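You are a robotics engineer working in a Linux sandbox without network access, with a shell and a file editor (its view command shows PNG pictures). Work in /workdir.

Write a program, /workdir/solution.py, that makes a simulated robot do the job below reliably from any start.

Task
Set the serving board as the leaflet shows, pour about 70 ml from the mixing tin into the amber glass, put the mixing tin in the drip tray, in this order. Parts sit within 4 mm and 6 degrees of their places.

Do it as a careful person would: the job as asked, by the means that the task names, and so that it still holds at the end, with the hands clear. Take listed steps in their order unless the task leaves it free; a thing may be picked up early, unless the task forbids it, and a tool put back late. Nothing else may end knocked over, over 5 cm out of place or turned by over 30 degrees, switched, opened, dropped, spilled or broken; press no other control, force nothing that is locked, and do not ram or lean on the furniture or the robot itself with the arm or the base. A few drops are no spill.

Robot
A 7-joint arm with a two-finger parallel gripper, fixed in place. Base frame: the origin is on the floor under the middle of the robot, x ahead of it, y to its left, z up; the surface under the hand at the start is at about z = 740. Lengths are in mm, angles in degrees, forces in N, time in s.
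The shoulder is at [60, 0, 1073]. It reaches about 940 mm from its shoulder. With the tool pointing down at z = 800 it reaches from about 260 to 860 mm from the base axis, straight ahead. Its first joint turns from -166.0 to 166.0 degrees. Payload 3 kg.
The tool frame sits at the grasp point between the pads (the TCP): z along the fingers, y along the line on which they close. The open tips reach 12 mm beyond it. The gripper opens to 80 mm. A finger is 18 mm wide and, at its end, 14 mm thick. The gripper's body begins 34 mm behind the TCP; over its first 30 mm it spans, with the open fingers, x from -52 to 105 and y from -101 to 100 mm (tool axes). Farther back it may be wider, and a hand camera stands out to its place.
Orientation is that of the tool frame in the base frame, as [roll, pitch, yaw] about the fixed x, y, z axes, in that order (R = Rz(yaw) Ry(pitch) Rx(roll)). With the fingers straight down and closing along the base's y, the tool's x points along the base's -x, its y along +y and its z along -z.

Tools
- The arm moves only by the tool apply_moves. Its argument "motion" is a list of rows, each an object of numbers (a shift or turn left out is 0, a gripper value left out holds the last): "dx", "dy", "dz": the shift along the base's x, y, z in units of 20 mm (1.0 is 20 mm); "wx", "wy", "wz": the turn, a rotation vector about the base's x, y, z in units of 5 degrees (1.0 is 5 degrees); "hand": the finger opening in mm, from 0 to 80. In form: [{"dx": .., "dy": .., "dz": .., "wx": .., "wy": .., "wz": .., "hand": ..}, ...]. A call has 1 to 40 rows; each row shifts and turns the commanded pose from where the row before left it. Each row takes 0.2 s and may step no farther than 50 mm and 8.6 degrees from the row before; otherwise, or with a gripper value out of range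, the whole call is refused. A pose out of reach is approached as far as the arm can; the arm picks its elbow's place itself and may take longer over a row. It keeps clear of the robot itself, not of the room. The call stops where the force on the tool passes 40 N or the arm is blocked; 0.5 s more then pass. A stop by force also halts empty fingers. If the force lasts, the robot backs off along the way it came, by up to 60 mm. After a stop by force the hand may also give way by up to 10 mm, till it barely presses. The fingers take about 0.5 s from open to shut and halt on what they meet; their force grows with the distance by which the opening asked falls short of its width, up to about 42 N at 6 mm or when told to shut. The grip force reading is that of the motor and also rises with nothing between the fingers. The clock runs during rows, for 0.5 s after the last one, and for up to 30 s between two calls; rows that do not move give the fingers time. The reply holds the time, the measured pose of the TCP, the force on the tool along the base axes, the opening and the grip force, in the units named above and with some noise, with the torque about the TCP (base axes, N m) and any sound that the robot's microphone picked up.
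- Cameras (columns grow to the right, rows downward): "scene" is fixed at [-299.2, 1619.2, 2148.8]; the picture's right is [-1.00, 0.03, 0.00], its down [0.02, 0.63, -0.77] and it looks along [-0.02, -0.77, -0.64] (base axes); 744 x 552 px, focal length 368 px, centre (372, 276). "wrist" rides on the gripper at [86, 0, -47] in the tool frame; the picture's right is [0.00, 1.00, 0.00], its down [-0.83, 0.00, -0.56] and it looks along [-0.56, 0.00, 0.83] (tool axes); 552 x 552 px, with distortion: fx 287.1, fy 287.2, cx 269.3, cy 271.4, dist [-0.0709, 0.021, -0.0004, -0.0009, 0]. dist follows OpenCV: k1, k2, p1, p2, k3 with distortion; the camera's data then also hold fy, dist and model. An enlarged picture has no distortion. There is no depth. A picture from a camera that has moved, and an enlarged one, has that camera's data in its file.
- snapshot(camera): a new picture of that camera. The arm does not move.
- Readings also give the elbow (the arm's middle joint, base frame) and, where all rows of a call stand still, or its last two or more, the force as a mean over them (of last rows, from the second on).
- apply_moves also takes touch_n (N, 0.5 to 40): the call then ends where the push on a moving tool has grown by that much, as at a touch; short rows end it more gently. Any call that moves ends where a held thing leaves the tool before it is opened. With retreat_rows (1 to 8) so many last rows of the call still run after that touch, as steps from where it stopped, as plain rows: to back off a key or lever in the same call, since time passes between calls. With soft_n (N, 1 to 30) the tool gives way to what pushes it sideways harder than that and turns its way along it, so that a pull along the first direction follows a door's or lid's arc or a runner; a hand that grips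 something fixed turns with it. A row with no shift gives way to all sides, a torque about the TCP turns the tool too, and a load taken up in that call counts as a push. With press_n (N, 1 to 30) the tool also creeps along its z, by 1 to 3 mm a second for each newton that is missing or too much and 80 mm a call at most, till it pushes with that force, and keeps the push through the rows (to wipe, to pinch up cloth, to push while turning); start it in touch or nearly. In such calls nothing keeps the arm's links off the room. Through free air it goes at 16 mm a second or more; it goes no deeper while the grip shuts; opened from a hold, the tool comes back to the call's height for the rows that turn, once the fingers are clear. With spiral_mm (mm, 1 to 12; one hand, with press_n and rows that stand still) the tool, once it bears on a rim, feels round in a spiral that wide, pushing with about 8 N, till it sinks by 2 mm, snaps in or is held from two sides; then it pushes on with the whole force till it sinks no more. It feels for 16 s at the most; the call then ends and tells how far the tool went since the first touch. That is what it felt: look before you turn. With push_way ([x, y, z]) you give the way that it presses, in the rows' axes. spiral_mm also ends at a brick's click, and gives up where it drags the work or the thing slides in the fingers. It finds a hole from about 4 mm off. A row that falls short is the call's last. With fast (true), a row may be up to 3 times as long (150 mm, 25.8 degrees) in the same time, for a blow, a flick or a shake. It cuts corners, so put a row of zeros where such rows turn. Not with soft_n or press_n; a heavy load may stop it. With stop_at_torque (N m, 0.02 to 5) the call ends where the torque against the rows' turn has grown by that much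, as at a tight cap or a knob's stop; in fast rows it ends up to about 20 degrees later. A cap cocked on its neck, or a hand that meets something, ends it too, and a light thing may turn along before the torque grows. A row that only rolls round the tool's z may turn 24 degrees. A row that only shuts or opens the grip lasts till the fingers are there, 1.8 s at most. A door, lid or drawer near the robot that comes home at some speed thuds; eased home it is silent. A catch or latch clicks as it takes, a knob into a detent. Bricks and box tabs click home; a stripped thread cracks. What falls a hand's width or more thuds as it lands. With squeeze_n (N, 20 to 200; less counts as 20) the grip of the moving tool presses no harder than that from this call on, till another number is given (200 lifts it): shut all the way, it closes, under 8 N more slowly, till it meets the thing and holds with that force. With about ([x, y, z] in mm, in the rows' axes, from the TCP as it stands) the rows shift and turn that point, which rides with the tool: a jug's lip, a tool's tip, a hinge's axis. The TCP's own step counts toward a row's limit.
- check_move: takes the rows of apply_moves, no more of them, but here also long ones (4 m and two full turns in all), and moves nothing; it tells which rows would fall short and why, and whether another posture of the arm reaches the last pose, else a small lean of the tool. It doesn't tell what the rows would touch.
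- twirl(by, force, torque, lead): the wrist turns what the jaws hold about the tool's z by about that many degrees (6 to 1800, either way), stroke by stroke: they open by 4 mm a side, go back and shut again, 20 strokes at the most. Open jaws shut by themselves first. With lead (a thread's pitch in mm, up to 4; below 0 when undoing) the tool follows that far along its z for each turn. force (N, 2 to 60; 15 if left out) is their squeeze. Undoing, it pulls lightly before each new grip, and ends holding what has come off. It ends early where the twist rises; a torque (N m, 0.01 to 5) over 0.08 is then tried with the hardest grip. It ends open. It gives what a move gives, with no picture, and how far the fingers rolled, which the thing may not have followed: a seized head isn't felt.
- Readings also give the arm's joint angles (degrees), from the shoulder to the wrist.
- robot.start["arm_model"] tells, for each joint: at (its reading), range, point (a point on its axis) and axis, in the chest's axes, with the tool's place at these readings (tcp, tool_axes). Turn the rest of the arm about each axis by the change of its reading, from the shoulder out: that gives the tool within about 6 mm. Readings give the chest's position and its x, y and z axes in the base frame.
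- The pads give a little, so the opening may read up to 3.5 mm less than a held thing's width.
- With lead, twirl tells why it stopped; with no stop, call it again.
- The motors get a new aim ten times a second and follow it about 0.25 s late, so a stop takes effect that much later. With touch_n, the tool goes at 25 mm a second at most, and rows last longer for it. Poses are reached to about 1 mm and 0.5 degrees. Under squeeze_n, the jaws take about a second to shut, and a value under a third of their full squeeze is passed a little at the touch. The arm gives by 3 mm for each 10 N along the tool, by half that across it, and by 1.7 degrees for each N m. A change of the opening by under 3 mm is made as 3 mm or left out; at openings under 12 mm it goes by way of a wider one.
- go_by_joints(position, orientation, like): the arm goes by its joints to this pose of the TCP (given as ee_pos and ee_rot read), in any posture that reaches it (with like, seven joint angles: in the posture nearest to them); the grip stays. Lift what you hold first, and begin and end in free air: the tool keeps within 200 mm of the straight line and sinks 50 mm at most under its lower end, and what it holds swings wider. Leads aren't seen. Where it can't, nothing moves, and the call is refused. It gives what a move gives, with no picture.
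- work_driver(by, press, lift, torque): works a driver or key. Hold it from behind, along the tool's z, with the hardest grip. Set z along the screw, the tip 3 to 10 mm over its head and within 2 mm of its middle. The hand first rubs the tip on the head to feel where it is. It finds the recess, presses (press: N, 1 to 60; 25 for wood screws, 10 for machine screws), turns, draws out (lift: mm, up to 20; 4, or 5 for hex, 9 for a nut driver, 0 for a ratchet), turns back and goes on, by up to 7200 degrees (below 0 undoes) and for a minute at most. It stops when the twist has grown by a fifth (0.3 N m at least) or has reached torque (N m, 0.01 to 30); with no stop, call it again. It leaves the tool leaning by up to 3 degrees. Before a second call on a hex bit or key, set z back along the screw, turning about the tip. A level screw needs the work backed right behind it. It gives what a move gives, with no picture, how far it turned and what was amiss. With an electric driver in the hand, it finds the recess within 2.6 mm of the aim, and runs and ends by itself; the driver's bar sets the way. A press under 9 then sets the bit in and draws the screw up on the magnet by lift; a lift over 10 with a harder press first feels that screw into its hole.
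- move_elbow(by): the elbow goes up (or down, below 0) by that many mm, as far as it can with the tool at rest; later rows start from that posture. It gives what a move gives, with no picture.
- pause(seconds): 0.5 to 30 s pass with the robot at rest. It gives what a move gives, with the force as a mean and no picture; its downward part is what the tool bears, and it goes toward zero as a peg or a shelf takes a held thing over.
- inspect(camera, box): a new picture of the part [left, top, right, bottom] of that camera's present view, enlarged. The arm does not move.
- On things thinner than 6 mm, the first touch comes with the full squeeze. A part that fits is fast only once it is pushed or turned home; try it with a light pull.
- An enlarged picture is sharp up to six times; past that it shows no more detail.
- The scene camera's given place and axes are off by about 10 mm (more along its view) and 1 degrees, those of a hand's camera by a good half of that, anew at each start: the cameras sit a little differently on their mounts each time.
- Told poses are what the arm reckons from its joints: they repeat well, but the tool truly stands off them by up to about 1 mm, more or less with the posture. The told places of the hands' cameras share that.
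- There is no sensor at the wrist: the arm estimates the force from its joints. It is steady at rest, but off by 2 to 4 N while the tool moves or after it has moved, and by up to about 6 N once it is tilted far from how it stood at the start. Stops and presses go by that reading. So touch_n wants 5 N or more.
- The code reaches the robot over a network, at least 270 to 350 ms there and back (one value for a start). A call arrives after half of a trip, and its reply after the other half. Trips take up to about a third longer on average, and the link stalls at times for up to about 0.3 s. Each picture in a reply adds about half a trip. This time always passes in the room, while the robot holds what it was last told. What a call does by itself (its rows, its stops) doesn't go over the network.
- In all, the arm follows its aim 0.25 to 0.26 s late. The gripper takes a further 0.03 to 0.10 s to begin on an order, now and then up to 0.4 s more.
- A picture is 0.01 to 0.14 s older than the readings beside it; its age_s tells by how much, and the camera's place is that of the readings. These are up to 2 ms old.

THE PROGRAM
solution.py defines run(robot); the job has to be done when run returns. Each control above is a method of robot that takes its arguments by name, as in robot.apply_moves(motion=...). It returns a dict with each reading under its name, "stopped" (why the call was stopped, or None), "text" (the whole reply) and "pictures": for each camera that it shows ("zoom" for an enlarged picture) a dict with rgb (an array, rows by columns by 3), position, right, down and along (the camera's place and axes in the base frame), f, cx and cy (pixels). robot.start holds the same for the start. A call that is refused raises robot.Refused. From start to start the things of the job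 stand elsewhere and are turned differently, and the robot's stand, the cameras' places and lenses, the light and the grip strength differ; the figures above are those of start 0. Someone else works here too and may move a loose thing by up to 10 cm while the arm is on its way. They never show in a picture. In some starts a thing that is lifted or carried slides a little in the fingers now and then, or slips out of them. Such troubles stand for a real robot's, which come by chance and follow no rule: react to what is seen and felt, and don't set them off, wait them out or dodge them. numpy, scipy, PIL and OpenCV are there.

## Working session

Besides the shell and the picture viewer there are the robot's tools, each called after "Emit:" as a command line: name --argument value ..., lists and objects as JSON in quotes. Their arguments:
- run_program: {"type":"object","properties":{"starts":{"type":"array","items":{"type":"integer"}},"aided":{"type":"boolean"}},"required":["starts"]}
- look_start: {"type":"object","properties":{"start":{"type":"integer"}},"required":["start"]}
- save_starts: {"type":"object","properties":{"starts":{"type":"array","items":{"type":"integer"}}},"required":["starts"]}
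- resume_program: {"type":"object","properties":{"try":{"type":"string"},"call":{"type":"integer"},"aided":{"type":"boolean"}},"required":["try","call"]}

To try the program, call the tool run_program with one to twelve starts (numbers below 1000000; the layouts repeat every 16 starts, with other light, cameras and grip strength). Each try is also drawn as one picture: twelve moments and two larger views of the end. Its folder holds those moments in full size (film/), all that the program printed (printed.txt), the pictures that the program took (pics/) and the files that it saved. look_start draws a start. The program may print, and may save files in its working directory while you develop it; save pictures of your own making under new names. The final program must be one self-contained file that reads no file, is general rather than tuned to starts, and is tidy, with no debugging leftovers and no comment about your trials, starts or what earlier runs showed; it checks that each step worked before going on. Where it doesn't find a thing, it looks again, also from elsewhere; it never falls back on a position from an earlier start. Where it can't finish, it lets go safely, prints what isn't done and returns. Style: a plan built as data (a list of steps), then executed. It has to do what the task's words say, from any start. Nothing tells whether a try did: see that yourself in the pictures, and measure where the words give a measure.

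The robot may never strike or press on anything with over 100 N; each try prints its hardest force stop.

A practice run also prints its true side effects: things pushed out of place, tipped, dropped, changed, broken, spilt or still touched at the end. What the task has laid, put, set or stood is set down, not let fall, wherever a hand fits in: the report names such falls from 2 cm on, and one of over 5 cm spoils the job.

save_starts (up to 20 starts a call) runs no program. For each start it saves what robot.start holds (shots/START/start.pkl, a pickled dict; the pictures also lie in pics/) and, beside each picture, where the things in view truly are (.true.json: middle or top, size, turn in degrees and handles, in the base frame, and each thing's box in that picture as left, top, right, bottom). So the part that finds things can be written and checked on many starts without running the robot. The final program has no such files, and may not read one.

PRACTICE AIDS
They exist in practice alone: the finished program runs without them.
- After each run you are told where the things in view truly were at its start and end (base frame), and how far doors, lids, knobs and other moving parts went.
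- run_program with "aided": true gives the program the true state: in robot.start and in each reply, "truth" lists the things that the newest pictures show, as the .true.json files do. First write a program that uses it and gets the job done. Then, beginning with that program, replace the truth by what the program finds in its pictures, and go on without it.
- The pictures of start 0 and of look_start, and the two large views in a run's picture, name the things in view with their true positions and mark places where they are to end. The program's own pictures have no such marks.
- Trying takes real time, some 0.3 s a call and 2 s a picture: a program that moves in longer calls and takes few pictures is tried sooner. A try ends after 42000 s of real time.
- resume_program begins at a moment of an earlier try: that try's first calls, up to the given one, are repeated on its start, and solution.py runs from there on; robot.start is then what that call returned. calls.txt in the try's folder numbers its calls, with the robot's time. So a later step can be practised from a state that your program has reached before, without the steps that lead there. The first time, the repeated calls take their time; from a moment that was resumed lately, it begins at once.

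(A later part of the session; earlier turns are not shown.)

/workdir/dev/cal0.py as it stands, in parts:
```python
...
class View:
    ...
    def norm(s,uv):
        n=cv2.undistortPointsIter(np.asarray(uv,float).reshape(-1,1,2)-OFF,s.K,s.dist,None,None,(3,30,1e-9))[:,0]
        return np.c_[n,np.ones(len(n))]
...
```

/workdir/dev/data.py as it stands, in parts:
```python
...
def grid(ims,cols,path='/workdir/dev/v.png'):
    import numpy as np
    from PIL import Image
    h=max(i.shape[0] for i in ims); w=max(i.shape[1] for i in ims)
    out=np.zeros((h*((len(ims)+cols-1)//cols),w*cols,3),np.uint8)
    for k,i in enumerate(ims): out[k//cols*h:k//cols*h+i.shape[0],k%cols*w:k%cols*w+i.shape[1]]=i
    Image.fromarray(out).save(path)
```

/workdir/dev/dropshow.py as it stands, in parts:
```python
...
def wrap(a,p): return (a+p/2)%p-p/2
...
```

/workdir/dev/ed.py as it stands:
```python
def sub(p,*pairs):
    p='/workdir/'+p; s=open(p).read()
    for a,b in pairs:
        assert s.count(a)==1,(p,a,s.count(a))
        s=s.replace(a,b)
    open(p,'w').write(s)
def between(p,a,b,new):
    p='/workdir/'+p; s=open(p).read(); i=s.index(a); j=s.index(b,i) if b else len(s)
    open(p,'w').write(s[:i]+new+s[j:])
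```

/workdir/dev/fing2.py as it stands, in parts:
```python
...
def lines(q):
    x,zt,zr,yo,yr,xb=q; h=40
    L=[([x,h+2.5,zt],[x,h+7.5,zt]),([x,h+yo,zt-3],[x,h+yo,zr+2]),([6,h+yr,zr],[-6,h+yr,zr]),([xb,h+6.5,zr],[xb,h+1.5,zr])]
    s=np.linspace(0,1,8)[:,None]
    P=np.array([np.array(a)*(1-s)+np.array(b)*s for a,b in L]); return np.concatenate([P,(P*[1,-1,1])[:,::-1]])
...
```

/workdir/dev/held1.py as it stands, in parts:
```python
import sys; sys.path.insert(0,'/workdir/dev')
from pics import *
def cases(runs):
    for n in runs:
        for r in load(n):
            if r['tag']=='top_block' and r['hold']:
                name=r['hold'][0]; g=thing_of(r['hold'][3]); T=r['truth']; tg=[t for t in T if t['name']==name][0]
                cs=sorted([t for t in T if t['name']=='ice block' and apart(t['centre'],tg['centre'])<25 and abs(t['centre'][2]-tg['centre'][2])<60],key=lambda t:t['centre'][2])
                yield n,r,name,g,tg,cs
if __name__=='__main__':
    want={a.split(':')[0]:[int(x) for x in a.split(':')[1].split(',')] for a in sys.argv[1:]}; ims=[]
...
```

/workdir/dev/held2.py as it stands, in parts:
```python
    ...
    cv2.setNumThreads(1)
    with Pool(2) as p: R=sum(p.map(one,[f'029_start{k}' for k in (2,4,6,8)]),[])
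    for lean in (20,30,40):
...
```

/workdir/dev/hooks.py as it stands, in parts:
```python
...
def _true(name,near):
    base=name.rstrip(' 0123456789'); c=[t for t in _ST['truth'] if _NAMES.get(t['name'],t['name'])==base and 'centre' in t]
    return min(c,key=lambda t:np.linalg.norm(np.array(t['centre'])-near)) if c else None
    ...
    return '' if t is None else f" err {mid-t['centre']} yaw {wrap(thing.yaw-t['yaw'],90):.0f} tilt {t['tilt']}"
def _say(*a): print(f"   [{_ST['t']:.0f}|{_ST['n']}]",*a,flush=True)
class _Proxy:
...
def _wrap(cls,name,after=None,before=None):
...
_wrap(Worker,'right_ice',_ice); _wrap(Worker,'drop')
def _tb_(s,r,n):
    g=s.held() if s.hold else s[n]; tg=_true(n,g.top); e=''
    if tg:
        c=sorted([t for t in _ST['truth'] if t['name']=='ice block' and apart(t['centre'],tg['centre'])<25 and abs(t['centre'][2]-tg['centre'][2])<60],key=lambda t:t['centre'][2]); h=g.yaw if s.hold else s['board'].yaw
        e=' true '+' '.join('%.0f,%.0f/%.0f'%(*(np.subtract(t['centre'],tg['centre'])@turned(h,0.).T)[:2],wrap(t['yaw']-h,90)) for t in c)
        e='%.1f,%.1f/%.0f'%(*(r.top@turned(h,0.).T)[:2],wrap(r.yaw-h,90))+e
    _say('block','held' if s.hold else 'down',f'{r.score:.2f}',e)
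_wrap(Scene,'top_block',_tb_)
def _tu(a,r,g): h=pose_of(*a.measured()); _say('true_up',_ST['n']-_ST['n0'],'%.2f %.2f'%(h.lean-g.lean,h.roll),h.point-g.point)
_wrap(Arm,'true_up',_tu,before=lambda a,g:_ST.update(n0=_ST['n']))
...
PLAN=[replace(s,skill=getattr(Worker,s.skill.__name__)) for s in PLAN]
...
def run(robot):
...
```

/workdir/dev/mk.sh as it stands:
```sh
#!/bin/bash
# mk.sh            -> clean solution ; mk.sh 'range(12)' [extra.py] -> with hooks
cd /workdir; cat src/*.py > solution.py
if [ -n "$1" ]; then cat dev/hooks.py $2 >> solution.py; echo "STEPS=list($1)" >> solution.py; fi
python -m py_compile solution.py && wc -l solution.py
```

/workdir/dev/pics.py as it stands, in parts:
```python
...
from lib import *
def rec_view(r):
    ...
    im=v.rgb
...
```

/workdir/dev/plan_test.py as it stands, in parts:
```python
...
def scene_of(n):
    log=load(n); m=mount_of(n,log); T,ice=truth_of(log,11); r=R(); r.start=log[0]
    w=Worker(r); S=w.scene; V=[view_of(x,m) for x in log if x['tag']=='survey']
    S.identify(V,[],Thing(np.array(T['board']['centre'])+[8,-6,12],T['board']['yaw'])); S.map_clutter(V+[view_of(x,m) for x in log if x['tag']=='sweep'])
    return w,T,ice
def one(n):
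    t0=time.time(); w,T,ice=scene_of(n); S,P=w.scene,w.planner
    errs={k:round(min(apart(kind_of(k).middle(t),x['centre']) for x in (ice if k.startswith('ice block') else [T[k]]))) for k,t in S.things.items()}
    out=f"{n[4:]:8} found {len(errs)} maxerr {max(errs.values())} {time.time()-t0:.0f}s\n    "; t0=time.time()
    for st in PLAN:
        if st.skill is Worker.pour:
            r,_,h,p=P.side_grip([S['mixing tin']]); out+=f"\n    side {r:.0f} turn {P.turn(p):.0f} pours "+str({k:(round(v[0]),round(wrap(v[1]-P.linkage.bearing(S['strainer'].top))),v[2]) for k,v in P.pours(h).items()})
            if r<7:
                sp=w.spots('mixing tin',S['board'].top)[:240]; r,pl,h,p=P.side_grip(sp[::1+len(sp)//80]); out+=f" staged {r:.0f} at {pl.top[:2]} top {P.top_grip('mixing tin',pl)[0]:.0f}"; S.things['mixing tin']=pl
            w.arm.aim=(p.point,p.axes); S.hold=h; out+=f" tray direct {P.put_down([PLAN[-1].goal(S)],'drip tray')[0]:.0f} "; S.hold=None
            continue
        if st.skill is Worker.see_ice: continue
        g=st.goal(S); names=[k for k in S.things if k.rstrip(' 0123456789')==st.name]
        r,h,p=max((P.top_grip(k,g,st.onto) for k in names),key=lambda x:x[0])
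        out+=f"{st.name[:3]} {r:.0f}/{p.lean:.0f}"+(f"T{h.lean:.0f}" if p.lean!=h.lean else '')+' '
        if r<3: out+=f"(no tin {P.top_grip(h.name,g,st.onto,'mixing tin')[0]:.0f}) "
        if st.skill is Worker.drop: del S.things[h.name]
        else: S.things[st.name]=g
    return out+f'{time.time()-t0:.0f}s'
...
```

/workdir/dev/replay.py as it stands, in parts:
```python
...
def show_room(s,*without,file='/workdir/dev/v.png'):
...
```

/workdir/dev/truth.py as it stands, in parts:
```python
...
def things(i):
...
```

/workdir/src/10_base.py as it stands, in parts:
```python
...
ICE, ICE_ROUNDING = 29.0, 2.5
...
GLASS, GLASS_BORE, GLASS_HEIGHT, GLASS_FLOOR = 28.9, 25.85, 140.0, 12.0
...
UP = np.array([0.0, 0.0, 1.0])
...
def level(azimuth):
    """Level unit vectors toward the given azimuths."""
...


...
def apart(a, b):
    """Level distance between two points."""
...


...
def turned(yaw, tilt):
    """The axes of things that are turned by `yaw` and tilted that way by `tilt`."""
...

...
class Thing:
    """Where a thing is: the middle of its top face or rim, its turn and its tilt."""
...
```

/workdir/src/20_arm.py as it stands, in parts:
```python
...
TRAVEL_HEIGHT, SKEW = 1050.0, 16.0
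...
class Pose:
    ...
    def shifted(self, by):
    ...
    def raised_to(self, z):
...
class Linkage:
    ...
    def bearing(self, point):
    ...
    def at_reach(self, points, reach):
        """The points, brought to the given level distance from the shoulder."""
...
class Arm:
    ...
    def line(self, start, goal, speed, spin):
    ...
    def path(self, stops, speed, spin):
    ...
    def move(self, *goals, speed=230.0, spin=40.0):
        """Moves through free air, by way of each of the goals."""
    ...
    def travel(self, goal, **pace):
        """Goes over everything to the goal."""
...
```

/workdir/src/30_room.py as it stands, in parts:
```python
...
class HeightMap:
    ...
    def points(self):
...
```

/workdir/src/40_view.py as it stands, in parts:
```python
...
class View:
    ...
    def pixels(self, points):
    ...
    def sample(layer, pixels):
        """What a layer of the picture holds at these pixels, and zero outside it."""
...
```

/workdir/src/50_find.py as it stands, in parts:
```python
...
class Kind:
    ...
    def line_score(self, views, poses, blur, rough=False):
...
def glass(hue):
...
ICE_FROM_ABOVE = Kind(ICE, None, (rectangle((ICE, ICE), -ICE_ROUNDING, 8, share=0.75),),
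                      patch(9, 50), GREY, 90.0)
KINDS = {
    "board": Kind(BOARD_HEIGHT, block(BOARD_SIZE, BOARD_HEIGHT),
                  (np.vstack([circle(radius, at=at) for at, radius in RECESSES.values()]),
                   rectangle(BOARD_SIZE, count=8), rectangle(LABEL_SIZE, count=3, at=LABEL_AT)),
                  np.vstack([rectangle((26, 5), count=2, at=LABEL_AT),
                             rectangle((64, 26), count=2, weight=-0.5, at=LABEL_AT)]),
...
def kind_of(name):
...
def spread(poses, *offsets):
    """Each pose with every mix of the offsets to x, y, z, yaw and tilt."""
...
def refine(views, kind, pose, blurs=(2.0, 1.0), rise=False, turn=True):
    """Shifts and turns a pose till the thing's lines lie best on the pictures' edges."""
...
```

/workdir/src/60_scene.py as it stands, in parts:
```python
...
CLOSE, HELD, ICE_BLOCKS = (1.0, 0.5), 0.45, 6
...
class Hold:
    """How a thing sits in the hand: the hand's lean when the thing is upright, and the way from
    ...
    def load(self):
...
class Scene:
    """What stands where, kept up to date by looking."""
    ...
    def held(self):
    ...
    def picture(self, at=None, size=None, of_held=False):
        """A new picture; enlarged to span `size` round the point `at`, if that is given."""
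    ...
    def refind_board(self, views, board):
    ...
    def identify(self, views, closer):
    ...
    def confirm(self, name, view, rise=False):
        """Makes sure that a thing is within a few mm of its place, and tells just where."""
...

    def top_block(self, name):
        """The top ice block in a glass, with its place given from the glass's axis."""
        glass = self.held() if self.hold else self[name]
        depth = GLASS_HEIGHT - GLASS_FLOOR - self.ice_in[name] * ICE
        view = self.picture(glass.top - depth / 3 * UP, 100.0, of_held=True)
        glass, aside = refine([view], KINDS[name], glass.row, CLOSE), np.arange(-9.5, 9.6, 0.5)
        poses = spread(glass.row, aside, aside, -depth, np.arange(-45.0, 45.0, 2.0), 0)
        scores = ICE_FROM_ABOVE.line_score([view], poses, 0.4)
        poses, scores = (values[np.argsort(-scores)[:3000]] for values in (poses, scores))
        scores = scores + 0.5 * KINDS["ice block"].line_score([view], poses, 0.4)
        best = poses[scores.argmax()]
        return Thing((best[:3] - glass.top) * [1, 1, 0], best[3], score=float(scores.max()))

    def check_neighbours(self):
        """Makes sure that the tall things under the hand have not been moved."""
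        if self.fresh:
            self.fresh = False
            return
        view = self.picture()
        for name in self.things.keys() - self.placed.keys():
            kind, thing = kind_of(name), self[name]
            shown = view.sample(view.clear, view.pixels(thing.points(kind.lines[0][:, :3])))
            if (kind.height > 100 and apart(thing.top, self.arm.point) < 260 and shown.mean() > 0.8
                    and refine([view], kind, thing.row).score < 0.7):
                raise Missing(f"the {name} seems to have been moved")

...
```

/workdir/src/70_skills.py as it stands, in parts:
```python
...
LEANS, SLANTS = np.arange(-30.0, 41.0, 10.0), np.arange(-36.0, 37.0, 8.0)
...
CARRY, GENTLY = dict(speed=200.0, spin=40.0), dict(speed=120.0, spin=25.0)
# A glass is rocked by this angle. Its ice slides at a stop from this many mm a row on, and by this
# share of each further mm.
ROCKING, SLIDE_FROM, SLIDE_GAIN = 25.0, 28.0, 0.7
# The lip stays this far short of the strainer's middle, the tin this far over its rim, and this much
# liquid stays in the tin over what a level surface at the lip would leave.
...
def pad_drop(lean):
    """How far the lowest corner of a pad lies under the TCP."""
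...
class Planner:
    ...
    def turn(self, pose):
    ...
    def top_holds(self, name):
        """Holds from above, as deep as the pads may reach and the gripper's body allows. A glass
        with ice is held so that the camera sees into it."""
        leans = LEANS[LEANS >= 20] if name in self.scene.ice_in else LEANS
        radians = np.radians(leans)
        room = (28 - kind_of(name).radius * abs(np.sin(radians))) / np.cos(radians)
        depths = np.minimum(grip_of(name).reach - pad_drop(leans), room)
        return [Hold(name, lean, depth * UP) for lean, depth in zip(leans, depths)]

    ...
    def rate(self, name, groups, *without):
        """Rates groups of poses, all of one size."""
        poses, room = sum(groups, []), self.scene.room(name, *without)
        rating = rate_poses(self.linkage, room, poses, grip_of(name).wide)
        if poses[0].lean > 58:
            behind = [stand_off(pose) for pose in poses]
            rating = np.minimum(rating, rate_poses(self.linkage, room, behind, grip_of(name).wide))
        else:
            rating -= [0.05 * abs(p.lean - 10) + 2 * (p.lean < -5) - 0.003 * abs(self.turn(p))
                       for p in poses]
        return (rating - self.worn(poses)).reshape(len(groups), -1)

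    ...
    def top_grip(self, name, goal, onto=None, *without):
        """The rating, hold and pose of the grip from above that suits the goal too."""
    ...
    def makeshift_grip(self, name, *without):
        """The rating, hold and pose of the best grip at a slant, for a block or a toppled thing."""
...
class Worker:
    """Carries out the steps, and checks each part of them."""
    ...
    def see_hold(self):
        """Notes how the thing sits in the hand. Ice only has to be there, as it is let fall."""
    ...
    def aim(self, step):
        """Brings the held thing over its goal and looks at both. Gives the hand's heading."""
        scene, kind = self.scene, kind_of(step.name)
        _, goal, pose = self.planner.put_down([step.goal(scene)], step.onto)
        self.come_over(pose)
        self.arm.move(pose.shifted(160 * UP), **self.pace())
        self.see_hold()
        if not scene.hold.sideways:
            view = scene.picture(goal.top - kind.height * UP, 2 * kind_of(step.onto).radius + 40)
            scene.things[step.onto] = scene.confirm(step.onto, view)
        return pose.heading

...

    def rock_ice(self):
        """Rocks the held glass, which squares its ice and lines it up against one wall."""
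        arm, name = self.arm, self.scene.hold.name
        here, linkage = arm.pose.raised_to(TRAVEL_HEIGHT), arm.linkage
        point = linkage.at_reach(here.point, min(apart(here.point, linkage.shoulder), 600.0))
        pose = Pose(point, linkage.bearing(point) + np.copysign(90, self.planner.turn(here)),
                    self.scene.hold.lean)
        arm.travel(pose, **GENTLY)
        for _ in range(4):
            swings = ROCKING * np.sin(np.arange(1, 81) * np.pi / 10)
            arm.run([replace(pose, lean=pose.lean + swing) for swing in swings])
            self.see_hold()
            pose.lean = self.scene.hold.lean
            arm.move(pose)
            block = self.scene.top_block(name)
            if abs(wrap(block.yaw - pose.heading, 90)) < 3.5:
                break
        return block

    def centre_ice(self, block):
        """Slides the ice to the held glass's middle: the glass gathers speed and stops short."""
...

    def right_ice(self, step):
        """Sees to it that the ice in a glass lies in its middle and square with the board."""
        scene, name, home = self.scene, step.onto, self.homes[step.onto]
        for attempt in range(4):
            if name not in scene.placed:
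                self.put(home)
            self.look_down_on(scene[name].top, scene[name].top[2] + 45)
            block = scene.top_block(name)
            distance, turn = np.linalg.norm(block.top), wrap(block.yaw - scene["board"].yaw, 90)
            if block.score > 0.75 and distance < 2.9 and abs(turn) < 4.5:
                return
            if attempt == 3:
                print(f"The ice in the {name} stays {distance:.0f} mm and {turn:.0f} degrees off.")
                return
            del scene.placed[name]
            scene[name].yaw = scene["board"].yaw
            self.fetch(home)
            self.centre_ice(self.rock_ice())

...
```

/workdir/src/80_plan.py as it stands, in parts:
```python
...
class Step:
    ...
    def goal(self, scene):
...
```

```bash
cd /workdir; cat > dev/held3.py <<'E'
import sys; sys.path.insert(0,'/workdir/dev')
from held1 import *
def profile(v,top,h):
    xs,ys=np.arange(-28,0,.25),np.arange(-9,9.1,.5); best=[]
    for yaw in np.arange(-6,6.1,1.5):
        P=Thing(top,h+yaw).points(np.stack(np.meshgrid(xs,ys,0.),-1)[:,:,0])
        g=np.gradient(v.sample(cv2.GaussianBlur(v.logs,(0,0),0.7),v.pixels(P)),axis=1)*4
        q=np.percentile(g,[25,75],axis=0); best.append(np.linalg.norm(np.maximum(q[0],0)+np.minimum(q[1],0),axis=-1))
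    best=np.array(best); return xs,best[best.sum(1).argmax()]
if __name__=='__main__':
  ims=[]
  for n,r,name,g,tg,cs in cases([f'029_start{k}' for k in (2,8,6)]):
    if r['hold'][1]<25: continue
    v=rec_view(r); h=g.yaw; g=refine([v],KINDS[name],g.row,CLOSE); depth=GLASS_HEIGHT-GLASS_FLOOR-len(cs)*ICE; F=turned(h,0.)
    td=np.subtract(cs[-1]['centre'],tg['centre'])@F.T
    xs,p=profile(v,g.top-(depth+2.5)*UP,h)
    im=np.full((110,230,3),255,np.uint8); cv2.polylines(im,[np.c_[(xs+28)*8,105-np.sqrt(p)*120].astype(np.int32)],False,(0,0,0),1,cv2.LINE_AA); u=int((td[0]-14.5+28)*8); cv2.line(im,(u,0),(u,110),(255,0,0))
    for t in (0.02,0.05): cv2.line(im,(0,int(105-t**.5*120)),(230,int(105-t**.5*120)),(150,150,255))
    cv2.putText(im,f"{n[9:]} {r['n']} n{len(cs)} L{r['hold'][1]:.0f}",(2,10),0,.35,(0,0,200)); im[:,-1]=0; ims.append(im)
  grid(ims,7)
E
python dev/held3.py
```

```text
(no output)
```

View /workdir/dev/v.png

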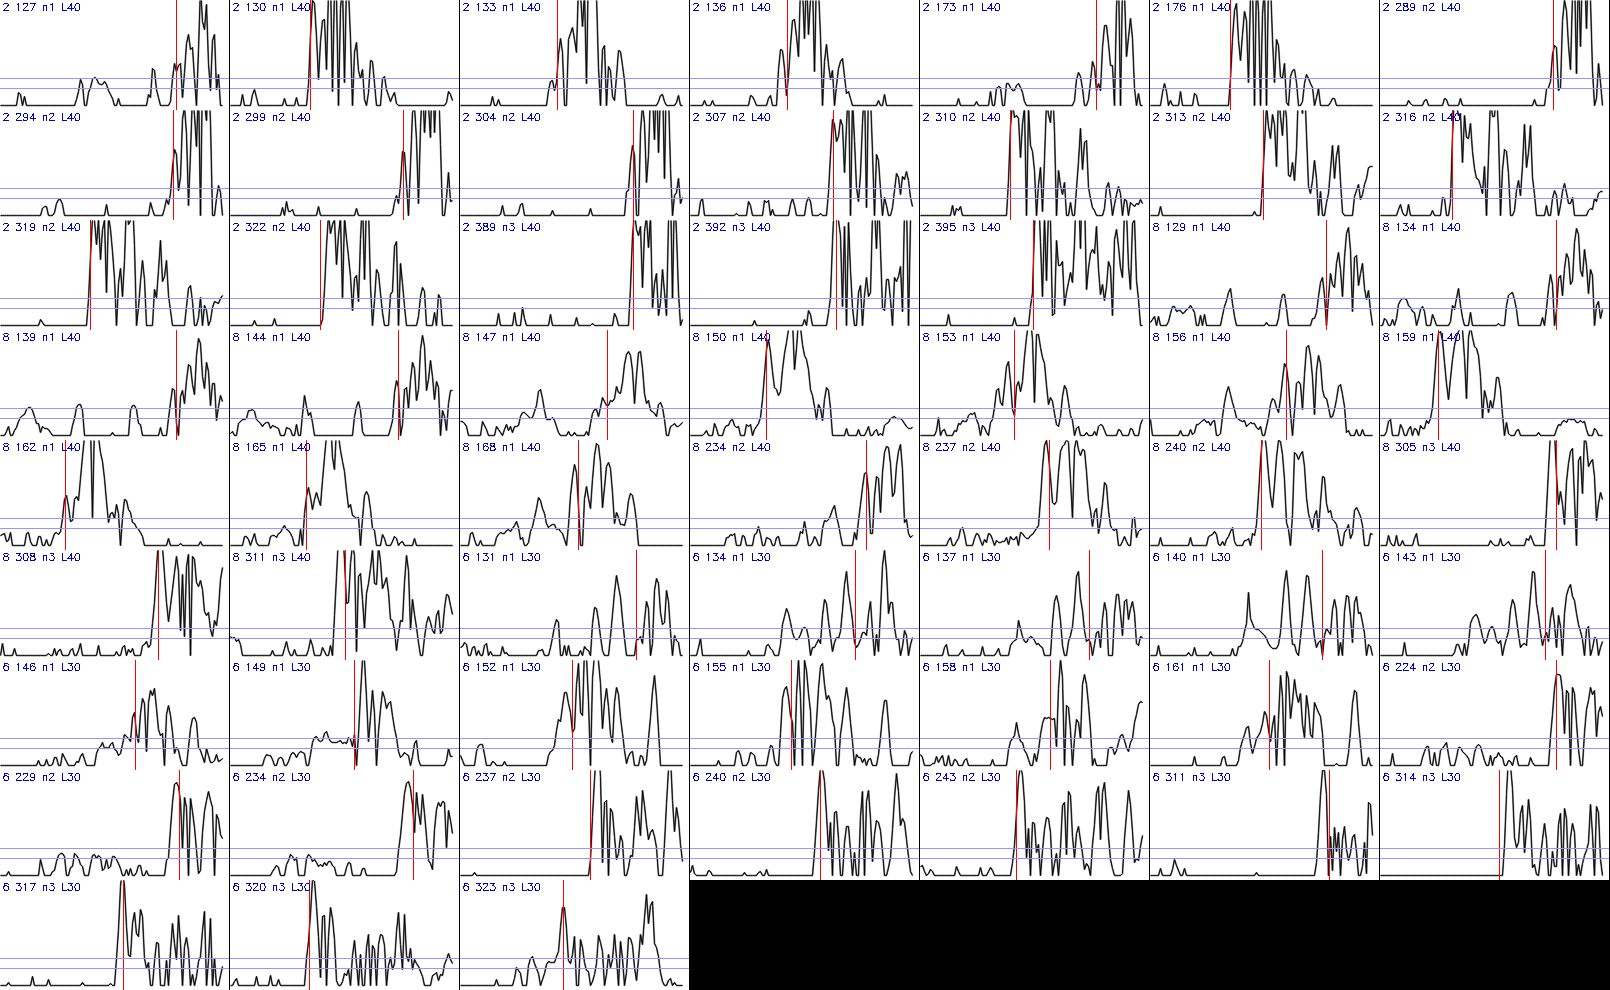

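```bash
cd /workdir; cat > dev/held4.py <<'E'
import sys; sys.path.insert(0,'/workdir/dev')
from held3 import *
D=[]
for n,r,name,g,tg,cs in cases([f'029_start{k}' for k in (2,8,6,4)]):
    v=rec_view(r); h=g.yaw; g=refine([v],KINDS[name],g.row,CLOSE); depth=GLASS_HEIGHT-GLASS_FLOOR-len(cs)*ICE; F=turned(h,0.)
    td=np.subtract(cs[-1]['centre'],tg['centre'])@F.T
    if abs(wrap(cs[-1]['yaw']-h,90))>6: continue
    xs,p=profile(v,g.top-(depth+2.5)*UP,h); D.append((round(r['hold'][1]/10)*10,len(cs),td[0],xs,p,n,r['n']))
pickle.dump(D,open('/tmp/D.pkl','wb'))
E
python dev/held4.py; cat > dev/held5.py <<'E'
import pickle,numpy as np
from scipy.ndimage import maximum_filter1d
D=pickle.load(open('/tmp/D.pkl','rb'))
for cap in (.25,.35,.5):
  for w,o in ((12,12),(16,12),(20,12),(16,16)):
    out=''
    for lean in (40,30,20):
        E=[]
        for L,c,t,xs,p,n,k in D:
            if L!=lean: continue
            q=np.minimum(np.sqrt(p),cap); s=np.array([q[i:i+w].mean()-q[i-o:i].mean() for i in range(o,len(q)-w)])
            E.append(xs[o+s.argmax()]+14.5-t)
        E=np.array(E); m=np.median(E); out+=f' | L{lean} med {m:.1f} sd {np.median(abs(E-m))*1.48:.2f} bad {(abs(E-m)>1.6).sum()}/{len(E)}'
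    print(cap,w,o,out)
E
python dev/held5.py
```

```text
0.25 12 12  | L40 med -0.9 sd 0.63 bad 3/37 | L30 med -2.1 sd 2.51 bad 12/22 | L20 med -0.9 sd 1.14 bad 24/97
0.25 16 12  | L40 med -0.8 sd 0.56 bad 2/37 | L30 med -2.4 sd 3.04 bad 14/22 | L20 med -1.2 sd 1.30 bad 29/97
0.25 20 12  | L40 med -1.0 sd 0.53 bad 2/37 | L30 med -2.4 sd 3.02 bad 13/22 | L20 med -1.2 sd 1.46 bad 36/97
0.25 16 16  | L40 med -0.8 sd 0.44 bad 3/37 | L30 med -2.1 sd 2.84 bad 13/22 | L20 med -1.2 sd 1.36 bad 27/97
0.35 12 12  | L40 med -0.6 sd 0.40 bad 2/37 | L30 med -1.2 sd 1.23 bad 8/22 | L20 med -0.9 sd 1.01 bad 23/97
0.35 16 12  | L40 med -0.7 sd 0.44 bad 1/37 | L30 med -1.7 sd 1.61 bad 9/22 | L20 med -1.1 sd 1.29 bad 24/97
0.35 20 12  | L40 med -0.7 sd 0.50 bad 2/37 | L30 med -2.4 sd 3.02 bad 14/22 | L20 med -1.0 sd 1.47 bad 31/97
0.35 16 16  | L40 med -0.7 sd 0.49 bad 2/37 | L30 med -1.7 sd 1.61 bad 9/22 | L20 med -1.0 sd 1.42 bad 29/97
0.5 12 12  | L40 med -0.5 sd 0.48 bad 2/37 | L30 med -1.0 sd 1.39 bad 7/22 | L20 med -0.8 sd 1.11 bad 26/97
0.5 16 12  | L40 med -0.6 sd 0.43 bad 1/37 | L30 med -1.5 sd 1.54 bad 8/22 | L20 med -1.0 sd 1.48 bad 31/97
0.5 20 12  | L40 med -0.6 sd 0.57 bad 1/37 | L30 med -1.4 sd 1.76 bad 9/22 | L20 med -0.8 sd 1.73 bad 36/97
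0.5 16 16  | L40 med -0.5 sd 0.46 bad 1/37 | L30 med -1.6 sd 1.66 bad 9/22 | L20 med -1.0 sd 1.41 bad 27/97
```

```bash
cd /workdir
python - <<'E'
import sys; sys.path.insert(0,'dev')
from ed import *
between('src/60_scene.py','    def top_block(','    def check_neighbours','''    def look_into(self, name, glass):
        """A close view into a glass, and the point of its axis that is level with the ice's top."""
        depth = GLASS_HEIGHT - GLASS_FLOOR - self.ice_in[name] * ICE
        view = self.picture(glass.top - depth / 3 * UP, 100.0, of_held=True)
        return view, refine([view], KINDS[name], glass.row, CLOSE).top - depth * UP

    def top_block(self, name):
        """The top ice block in a standing glass, with its place given from the glass's axis."""
        (view, middle), aside = self.look_into(name, self[name]), np.arange(-9.5, 9.6, 0.5)
        poses = spread(Thing(middle).row, aside, aside, 0, np.arange(-45.0, 45.0, 2.0), 0)
        scores = ICE_FROM_ABOVE.line_score([view], poses, 0.4)
        poses, scores = (values[np.argsort(-scores)[:3000]] for values in (poses, scores))
        scores = scores + 0.5 * KINDS["ice block"].line_score([view], poses, 0.4)
        best = poses[scores.argmax()]
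        return Thing(best[:3] - middle, best[3], score=float(scores.max()))

    def ice_ahead(self):
        """How far a square stack of ice lies off the held glass's axis, toward the camera.

        The far edge of the top block shows as the start of a band of straight lines.
        """
        view, middle = self.look_into(self.hold.name, self.held())
        xs, ys = np.arange(-28.0, 0.0, 0.25), np.arange(-9.0, 9.1, 0.5)
        grid = np.stack(np.meshgrid(xs, ys, -ICE_ROUNDING), -1)[:, :, 0]
        soft, bands = cv2.GaussianBlur(view.logs, (0, 0), 0.7), []
        for yaw in self.arm.pose.heading + np.arange(-6.0, 6.1, 1.5):
            strip = view.sample(soft, view.pixels(Thing(middle, yaw).points(grid)))
            low, high = np.percentile(np.gradient(strip, xs, axis=1), [25, 75], axis=0)
            bands.append(np.linalg.norm(np.maximum(low, 0) + np.minimum(high, 0), axis=1))
        band = np.minimum(np.sqrt(max(bands, key=np.sum)), 0.5)
        before, after = np.full(12, -1 / 12), np.full(16, 1 / 16)
        return xs[np.correlate(band, [*before, *after]).argmax() + len(before) + 2] + ICE / 2

''')
between('src/70_skills.py','    def rock_ice(','    def right_ice','''    def centre_ice(self):
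        """Rocks the held glass, which squares its ice and lines it up against one wall. Then the
        glass gathers speed and stops short, so that the ice slides back. All this is done anew
        till the ice has come to lie in the middle."""
        arm, scene, linkage, stride = self.arm, self.scene, self.arm.linkage, SLIDE_STRIDE
        here = arm.pose.raised_to(TRAVEL_HEIGHT)
        point = linkage.at_reach(here.point, min(apart(here.point, linkage.shoulder), 600.0))
        heading = linkage.bearing(point) + np.copysign(90, self.planner.turn(here))
        for count, allowed in enumerate(np.linspace(1.2, 2.6, 14)):
            pose, way = Pose(point, heading, scene.hold.lean), -stride * level(heading)
            arm.travel(pose, **GENTLY)
            swings = ROCKING * np.sin(np.arange(1, 21 if count else 121) * np.pi / 10)
            arm.run([replace(pose, lean=pose.lean + swing) for swing in swings])
            arm.move(pose.shifted(-1.5 * way), **GENTLY)
            arm.run([pose.shifted(share * way) for share in (-1.3, -0.9, -0.3, 0.5, 1.5)])
            self.see_hold()
            short = scene.ice_ahead()
            if abs(short) < allowed:
                break
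            stride = min(stride + 0.4 * short, 48.0)

''')
sub('src/70_skills.py',
('            self.centre_ice(self.rock_ice())','            self.centre_ice()'),
('''# A glass is rocked by this angle. Its ice slides at a stop from this many mm a row on, and by this
# share of each further mm.
ROCKING, SLIDE_FROM, SLIDE_GAIN = 25.0, 28.0, 0.7
''','''# A glass is rocked by this angle. At a stop from this many mm a row, its ice slides about as far as
# from the wall to the middle.
ROCKING, SLIDE_STRIDE = 25.0, 40.0
'''),
('''        """Holds from above, as deep as the pads may reach and the gripper's body allows. A glass
        with ice is held so that the camera sees into it."""
        leans = LEANS[LEANS >= 20] if name in self.scene.ice_in else LEANS
        radians = np.radians(leans)
''','''        """Holds from above, as deep as the pads may reach and the gripper's body allows."""
        radians = np.radians(LEANS)
'''),
('''pad_drop(leans), room)
        return [Hold(name, lean, depth * UP) for lean, depth in zip(leans, depths)]''','''pad_drop(LEANS), room)
        return [Hold(name, lean, depth * UP) for lean, depth in zip(LEANS, depths)]'''),
('''        """Rates groups of poses, all of one size."""''','''        """Rates groups of poses, all of one size. A glass with ice is best held so that the
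        camera sees into it."""'''),
('''        else:
            rating -= [0.05''','''        elif name in self.scene.ice_in:
            rating -= [0.3 * abs(p.lean - LEANS.max()) for p in poses]
        else:
            rating -= [0.05'''))
between('dev/hooks.py','def _tb_(','def _tu(','''def _stack(s,n,g,h):
    tg=_true(n,g.top)
    if not tg: return ''
    c=sorted([t for t in _ST['truth'] if t['name']=='ice block' and apart(t['centre'],tg['centre'])<25 and abs(t['centre'][2]-tg['centre'][2])<60],key=lambda t:t['centre'][2])
    return ' true '+' '.join('%.0f,%.0f/%.0f'%(*(np.subtract(t['centre'],tg['centre'])@turned(h,0.).T)[:2],wrap(t['yaw']-h,90)) for t in c)
def _tb_(s,r,n):
    h=s['board'].yaw; _say('block down',f'{r.score:.2f}','%.1f,%.1f/%.0f'%(*(r.top@turned(h,0.).T)[:2],wrap(r.yaw-h,90))+_stack(s,n,s[n],h))
_wrap(Scene,'top_block',_tb_)
_wrap(Scene,'ice_ahead',lambda s,r:_say('block held %.1f'%r+_stack(s,s.hold.name,s.held(),s.arm.pose.heading)))
''')
sub('dev/plan_test.py',
("S.identify(V,[],Thing(np.array(T['board']['centre'])+[8,-6,12],T['board']['yaw']));","S.refind_board(V,Thing(np.array(T['board']['centre'])+[8,-6,12],T['board']['yaw'])); S.identify(V,[]);"),
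("        if st.skill is Worker.see_ice: continue\n","""        if st.skill is Worker.right_ice:
            if S.ice_in[st.onto]==1:
                home=PLAN[st.onto=='amber glass']; S[st.onto].yaw=S['board'].yaw; r,h,p=P.top_grip(st.onto,home.goal(S),'board'); out+=f"[ICE {r:.0f}/{p.lean:.0f} turn {P.turn(p):.0f}] "
            continue
"""),
("del S.things[h.name]","del S.things[h.name]; S.ice_in[st.onto]=S.ice_in.get(st.onto,0)+1"))
E
time python dev/plan_test.py
```

```text
start0   found 15 maxerr 4 16s
    sod 20/10 amb 19/20 ice 6/0 [ICE 20/40 turn 79] ice 16/10 ice 6/20 ice 17/10 [ICE 20/40 turn -110] ice 17/10 ice 19/10 lim 6/20 str -28/20T-30 (no tin 9) 
    side 15 turn -75 pours {-1: (17, -30, -1), 1: (20, 90, -1)} tray direct -46 mix 18/0 9s
start17  found 15 maxerr 3 16s
    sod 17/20 amb 20/20 ice 6/0 [ICE 20/40 turn 74] ice 6/0 ice 17/10 ice 6/20 [ICE 17/40 turn -116] ice 6/10 ice 13/40 lim 6/20 str 15/10 
    side 11 turn -105 pours {-1: (17, -30, -1), 1: (20, 90, -1)} tray direct 3 mix 18/10 8s
start2   found 15 maxerr 2 16s
    sod 20/10 amb 19/10 ice 7/10 [ICE 20/40 turn 62] ice 16/10 ice 6/20 ice 17/10 [ICE 19/40 turn -126] ice 13/-10 ice 11/10 lim 6/10 str 14/10 
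    side -2 turn 70 pours {-1: (18, -30, -1), 1: (20, 70, -1)} staged 15 at [145. 811.] top 18 tray direct 12 mix 18/20 10s
start3   found 15 maxerr 4 17s
    sod 15/40 amb 20/20 ice 8/0 [ICE 20/40 turn 74] ice 14/10 ice 7/10 ice 11/10 [ICE 13/30 turn -114] ice 11/-20 ice 4/10 lim 6/20 str 15/10 
    side -51 turn -45 pours {-1: (17, -30, -1), 1: (20, 70, -1)} staged 15 at [258.5 536.5] top 5 tray direct -55 mix 16/20 10s
start19  found 15 maxerr 3 16s
    sod 16/40 amb 20/20 ice 6/20 [ICE 20/40 turn 74] ice 13/0 ice 6/0 ice 11/-20 [ICE 13/30 turn -114] ice 7/20 ice 4/10 lim 6/20 str 15/0 
    side -50 turn -45 pours {-1: (17, -30, -1), 1: (20, 70, -1)} staged 15 at [256.9 536.7] top 6 tray direct -55 mix 16/20 10s
start20  found 15 maxerr 5 15s
    sod 18/10 amb 19/20 ice 7/10 [ICE 18/40 turn 71] ice 17/10 ice 7/10 ice 17/10 [ICE 20/40 turn -118] ice 6/20 ice 13/40 lim 6/10 str 15/10 
    side 15 turn -45 pours {-1: (18, -30, -1), 1: (20, 80, -1)} tray direct -6 mix 19/10 8s
start21  found 15 maxerr 2 16s
    sod 20/10 amb 19/20 ice 6/10 [ICE 20/40 turn 67] ice 17/10 ice 5/20 ice 13/30 [ICE 10/20 turn -120] ice 3/40 ice -27/30 (no tin -27) lim 6/10 str 16/20 
    side 1 turn 70 pours {-1: (19, -30, -1), 1: (20, 70, -1)} staged 15 at [195.7 549. ] top 18 tray direct -46 mix 16/10 10s
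start22  found 15 maxerr 3 17s
    sod 20/10 amb 19/20 ice 6/10 [ICE 20/40 turn 72] ice 17/10 ice 6/10 ice 17/10 [ICE 20/40 turn -117] ice 11/0 ice 15/30 lim 6/20 str 15/20 
    side -2 turn 70 pours {-1: (16, -30, -1), 1: (20, 90, -1)} staged 15 at [203.8 442.2] top 17 tray direct -25 mix 17/20 11s
start38  found 15 maxerr 2 15s
    sod 20/10 amb 19/20 ice 7/10 [ICE 20/40 turn 72] ice 15/20 ice 6/0 ice 17/10 [ICE 20/40 turn -117] ice 12/0 ice 15/30 lim 6/20 str 15/20 
    side -2 turn 70 pours {-1: (16, -30, -1), 1: (20, 90, -1)} staged 15 at [442.8 514.5] top 18 tray direct -7 mix 18/30 10s
start7   found 15 maxerr 2 17s
    sod 20/20 amb 19/10 ice 6/20 [ICE 20/40 turn 74] ice 6/20 ice 17/10 ice 16/0 [ICE 20/40 turn -115] ice 9/40 ice 13/40 lim 6/10 str 3/32T-20 
    side 12 turn -45 pours {-1: (16, -30, -1), 1: (20, 90, -1)} tray direct -27 mix 20/10 8s
start24  found 15 maxerr 1 15s
    sod 19/20 amb 17/10 ice 6/0 [ICE 15/40 turn -22] ice 6/0 ice 17/10 ice 16/10 [ICE 20/40 turn 162] ice 13/30 ice 16/30 lim 5/10 str 16/10 
    side 11 turn 70 pours {-1: (18, -120, -1), 1: (11, 100, 1)} tray direct -22 mix 20/10 8s
start25  found 15 maxerr 2 15s
    sod 19/20 amb 19/10 ice 6/20 [ICE 20/40 turn 118] ice 17/10 ice 6/10 ice 16/10 [ICE 20/40 turn -72] ice 16/20 ice 16/20 lim 6/10 str 13/20 
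    side 12 turn -60 pours {-1: (15, -120, 1), 1: (20, 110, -1)} tray direct -55 mix 17/20 8s
start26  found 15 maxerr 3 15s
    sod 19/40 amb 17/10 ice 7/10 [ICE 17/40 turn 179] ice 16/10 ice 8/0 ice 17/10 [ICE 6/10 turn -1] ice 17/10 ice 19/10 lim 3/10 (no tin 3) str 16/0 
    side 15 turn 70 pours {-1: (19, -100, 1), 1: (19, 100, -1)} tray direct -13 mix 20/10 9s
start27  found 15 maxerr 3 15s
    sod 20/20 amb 19/20 ice 7/10 [ICE 19/40 turn 80] ice 17/10 ice 6/0 ice 17/10 [ICE 20/40 turn -111] ice 13/40 ice 16/30 lim 1/-10 (no tin 6) str 16/20 
    side 12 turn 70 pours {-1: (14, -20, -1), 1: (20, 100, -1)} tray direct -17 mix 20/10 9s
start28  found 15 maxerr 3 15s
    sod 17/30 amb 19/30 ice 6/10 [ICE 20/40 turn 74] ice 16/0 ice 6/10 ice 17/10 [ICE 20/40 turn -115] ice 13/40 ice 12/30 lim 6/20 str 18/10 
    side -21 turn 70 pours {-1: (17, -30, -1), 1: (20, 90, -1)} staged 15 at [422.5 549.8] top 17 tray direct -10 mix 18/30 10s
start29  found 15 maxerr 2 16s
    sod 16/30 amb 19/10 ice 7/10 [ICE 20/40 turn 78] ice 17/0 ice 6/0 ice 17/10 [ICE 20/40 turn -110] ice 17/10 ice 15/30 lim 5/-20 str 17/10 
    side 14 turn -45 pours {-1: (17, -30, -1), 1: (20, 90, -1)} tray direct -16 mix 20/10 8s
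start30  found 15 maxerr 3 16s
    sod 18/10 amb 20/20 ice 6/0 [ICE 20/40 turn 78] ice 17/0 ice 6/10 ice 17/10 [ICE 20/40 turn -111] ice 17/10 ice 14/30 lim 5/-20 str -21/70T20 (no tin 16) 
    side 4 turn 70 pours {-1: (17, -30, -1), 1: (20, 90, -1)} staged 15 at [282.8 427.5] top 17 tray direct -41 mix 17/0 11s
start31  found 15 maxerr 2 16s
    sod 21/10 amb 17/10 ice 6/0 [ICE 20/40 turn -106] ice 17/10 ice 6/0 ice 17/10 [ICE 20/40 turn 83] ice 16/0 ice 17/20 lim 6/20 str 15/0 
    side 15 turn -60 pours {-1: (20, -70, 1), 1: (-12, 110, -1)} tray direct -40 mix 17/20 9s
real	3m45.064s
user	7m24.218s
sys	0m2.238s
```

```bash
cd /workdir; cat > /tmp/t.py <<'E'
import sys; sys.path.insert(0,'/workdir/dev')
from plan_test import *
from replay import show_room
w,T,ice=scene_of('012_start21'); S,P=w.scene,w.planner
for st in PLAN[:2]: S.things[st.name]=st.goal(S)
for k,t in S.things.items(): print(k,t.row,round(apart(t.top,P.linkage.shoulder)),round(P.linkage.bearing(t.top)))
show_room(S)
names=[k for k in S.things if k.startswith('ice block')]
for k in names:
    holds=P.top_holds(k); picks=[P.poses(h,S[k]) for h in holds]; others=[n for n in names if n!=k]
    print(k,P.rate(k,picks,'ice tray',*others).max(1),P.makeshift_grip(k,*others)[0])
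print(P.rate(k,[P.poses(h,PLAN[8].goal(S)) for h in holds],'soda glass').max(1))
print(P.rate(k,[P.poses(h,PLAN[2].goal(S)) for h in holds],'amber glass').max(1))
E
python /tmp/t.py; grep -E "take ice" runs/017_start21/printed.txt | cut -c1-120
```

```text
board [263.7 641.  764.  -42.2   0. ] 673 72
drip tray [520.2 648.7 752.   44.2   0. ] 795 55
ice tray [ 88.7 780.  749.  128.7   0. ] 780 88
lime [257.9 479.5 763.5   0.    0. ] 519 68
strainer rest [347.4 417.7 778.7   0.    0. ] 507 55
strainer [450.2 425.5 785.    0.    0. ] 577 47
mixing tin [441.7 550.7 865.    0.    0. ] 670 55
amber glass [285.2 634.9 892.  -42.2   0. ] 674 70
soda glass [211.2 702.1 892.  -42.2   0. ] 718 78
ice block 0 [ 60.7 719.  773.   37.7   0. ] 719 90
ice block 1 [107.4 756.  773.   38.    0. ] 757 86
ice block 2 [153.7 794.2 773.   34.3   0. ] 800 83
ice block 3 [116.4 840.2 773.   36.1   0. ] 842 86
ice block 4 [ 22.7 764.7 773.   38.5   0. ] 766 93
ice block 5 [ 69.9 802.2 773.   37.8   0. ] 802 89
ice block 0 [ 3.3 12.9 15.2 17.3 18.  17.2 15.6 13.2] 18.292908096403202
ice block 1 [ 3.3  4.9 -0.2  3.5  0.9  7.6 13.3 13.2] 14.356405866634134
ice block 2 [ -29.6  -31.1  -30.2 -138.1  -27.8  -28.3  -26.8  -27.3] 10.599158041674444
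ice block 3 [   3.3 -141.1 -140.6 -138.1 -137.6 -138.1    8.5   13.2] 14.537101634154109
ice block 4 [ 3.4 12.9 15.9 15.  18.1 17.4 15.6 13.2] 18.36027410302313
ice block 5 [   3.3   12.9   11.4 -138.1    4.6   16.2   15.6   13.2] 16.665947500095537
[12.7 13.7 16.2 19.9 18.7 16.3 15.5 14.1]
[14.9 16.8 17.3 19.8 20.  17.9 17.6 18.7]
   [170|83] take ice block 2 [0. 0. 6.] lean 0 turn -145 lie (0.0, 0.0)
   [217|111] take ice block 4 [0.  0.  4.6] lean 10 turn -55 lie (0.0, 0.0)
   [262|140] take ice block 5 [0.  0.  4.6] lean 10 turn -51 lie (0.0, 0.0)
   [303|165] take ice block 1 [0.  0.  3.1] lean 30 turn -50 lie (0.0, 0.0)
   [356|193] take ice block 3 [0.  0.  3.1] lean 30 turn -48 lie (0.0, 0.0)
   [416|219] take ice block 0 [0. 0. 4.] lean 40 turn -76 lie (np.float64(28.0), np.float64(0.0))
   [467|240] take ice block 0 [0.  0.  4.6] lean 10 turn 144 lie (0.0, 0.0)
   [483|246] take ice block 0 [0.  0.  3.1] lean 30 turn -63 lie (0.0, 0.0)
```

View /workdir/dev/v.png

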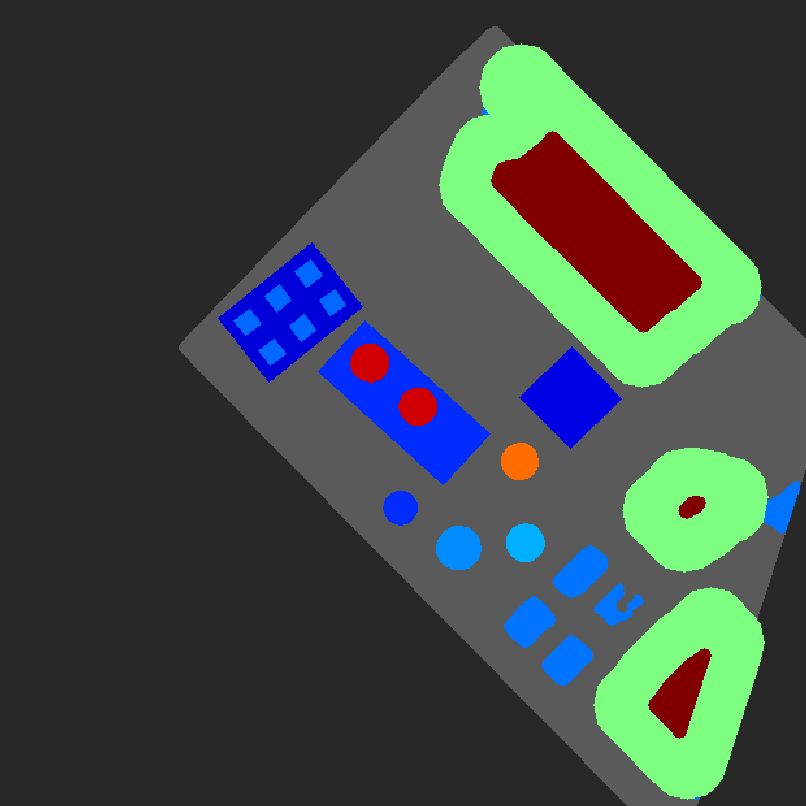

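```bash
cd /workdir; python - <<'E'
import re,glob,numpy as np
R=[]
for f in glob.glob('runs/029*/printed.txt')+glob.glob('runs/017*/printed.txt'):
    for l in open(f):
        m=re.search(r'confirm (\w+ glass) ([\d.]+) \[.*?\]\s+err \[(.*?)\]',l)
        if m:
            e=np.array(m[3].split(),float); R.append((float(m[2]),np.hypot(*e[:2]),m[1],f[5:16]))
R.sort()
for r in R[:14]: print(r)
A=np.array([r[:2] for r in R])
for lo in np.arange(.7,1.5,.1):
    k=(A[:,0]>=lo)&(A[:,0]<lo+.1)
    if k.any(): print('%.1f'%lo,k.sum(),np.round(np.percentile(A[k,1],[50,90,100]),1))
E
```

```text
(0.71, np.float64(3.138470965295043), 'soda glass', '029_start4/')
(0.92, np.float64(0.9848857801796105), 'soda glass', '029_start8/')
(0.94, np.float64(0.7071067811865475), 'soda glass', '017_start3/')
(0.94, np.float64(0.7615773105863908), 'soda glass', '029_start8/')
(0.94, np.float64(1.8601075237738276), 'soda glass', '017_start7/')
(0.94, np.float64(1.972308292331602), 'soda glass', '017_start7/')
(0.95, np.float64(0.7280109889280518), 'soda glass', '017_start3/')
(0.98, np.float64(0.223606797749979), 'amber glass', '029_start6/')
(0.99, np.float64(1.3341664064126335), 'amber glass', '029_start8/')
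(1.0, np.float64(0.282842712474619), 'amber glass', '029_start6/')
(1.0, np.float64(0.447213595499958), 'soda glass', '017_start3/')
(1.0, np.float64(0.9219544457292886), 'amber glass', '029_start2/')
(1.0, np.float64(1.1), 'soda glass', '029_start4/')
(1.01, np.float64(0.447213595499958), 'soda glass', '029_start4/')
0.7 1 [3.1 3.1 3.1]
0.9 8 [0.9 1.9 2. ]
1.0 33 [0.7 1.3 1.9]
1.1 70 [0.7 1.3 1.8]
1.2 75 [0.8 1.3 2.6]
1.3 22 [0.7 1.2 1.6]
1.4 1 [0.3 0.3 0.3]
```

```bash
cd /workdir; python - <<'E'
import sys; sys.path.insert(0,'dev')
from ed import *
sub('src/70_skills.py',('''            scene.things[step.onto] = scene.confirm(step.onto, view)
        return pose.heading''','''            seen = scene.confirm(step.onto, view)
            if seen.score > kind_of(step.onto).sure:
                scene.things[step.onto] = seen
        return pose.heading'''))
sub('dev/hooks.py',('''def _say(*a): print(f"   [{_ST['t']:.0f}|{_ST['n']}]",*a,flush=True)''','''_F=None; _print=print
def _file():
    global _F
    _F=_F or open('trace.txt','w'); return _F
def _say(*a): _print(f"   [{_ST['t']:.0f}|{_ST['n']}]",*a,flush=True,file=_file())
def print(*a):
    _print(*a,flush=True,file=_file())
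    if not str(a[0]).startswith('Done'): _print(f"[{_ST['t']:.0f}|{_ST['n']}]",*a)'''))
E
dev/mk.sh 'range(18)'
```

```text
1882 solution.py
```

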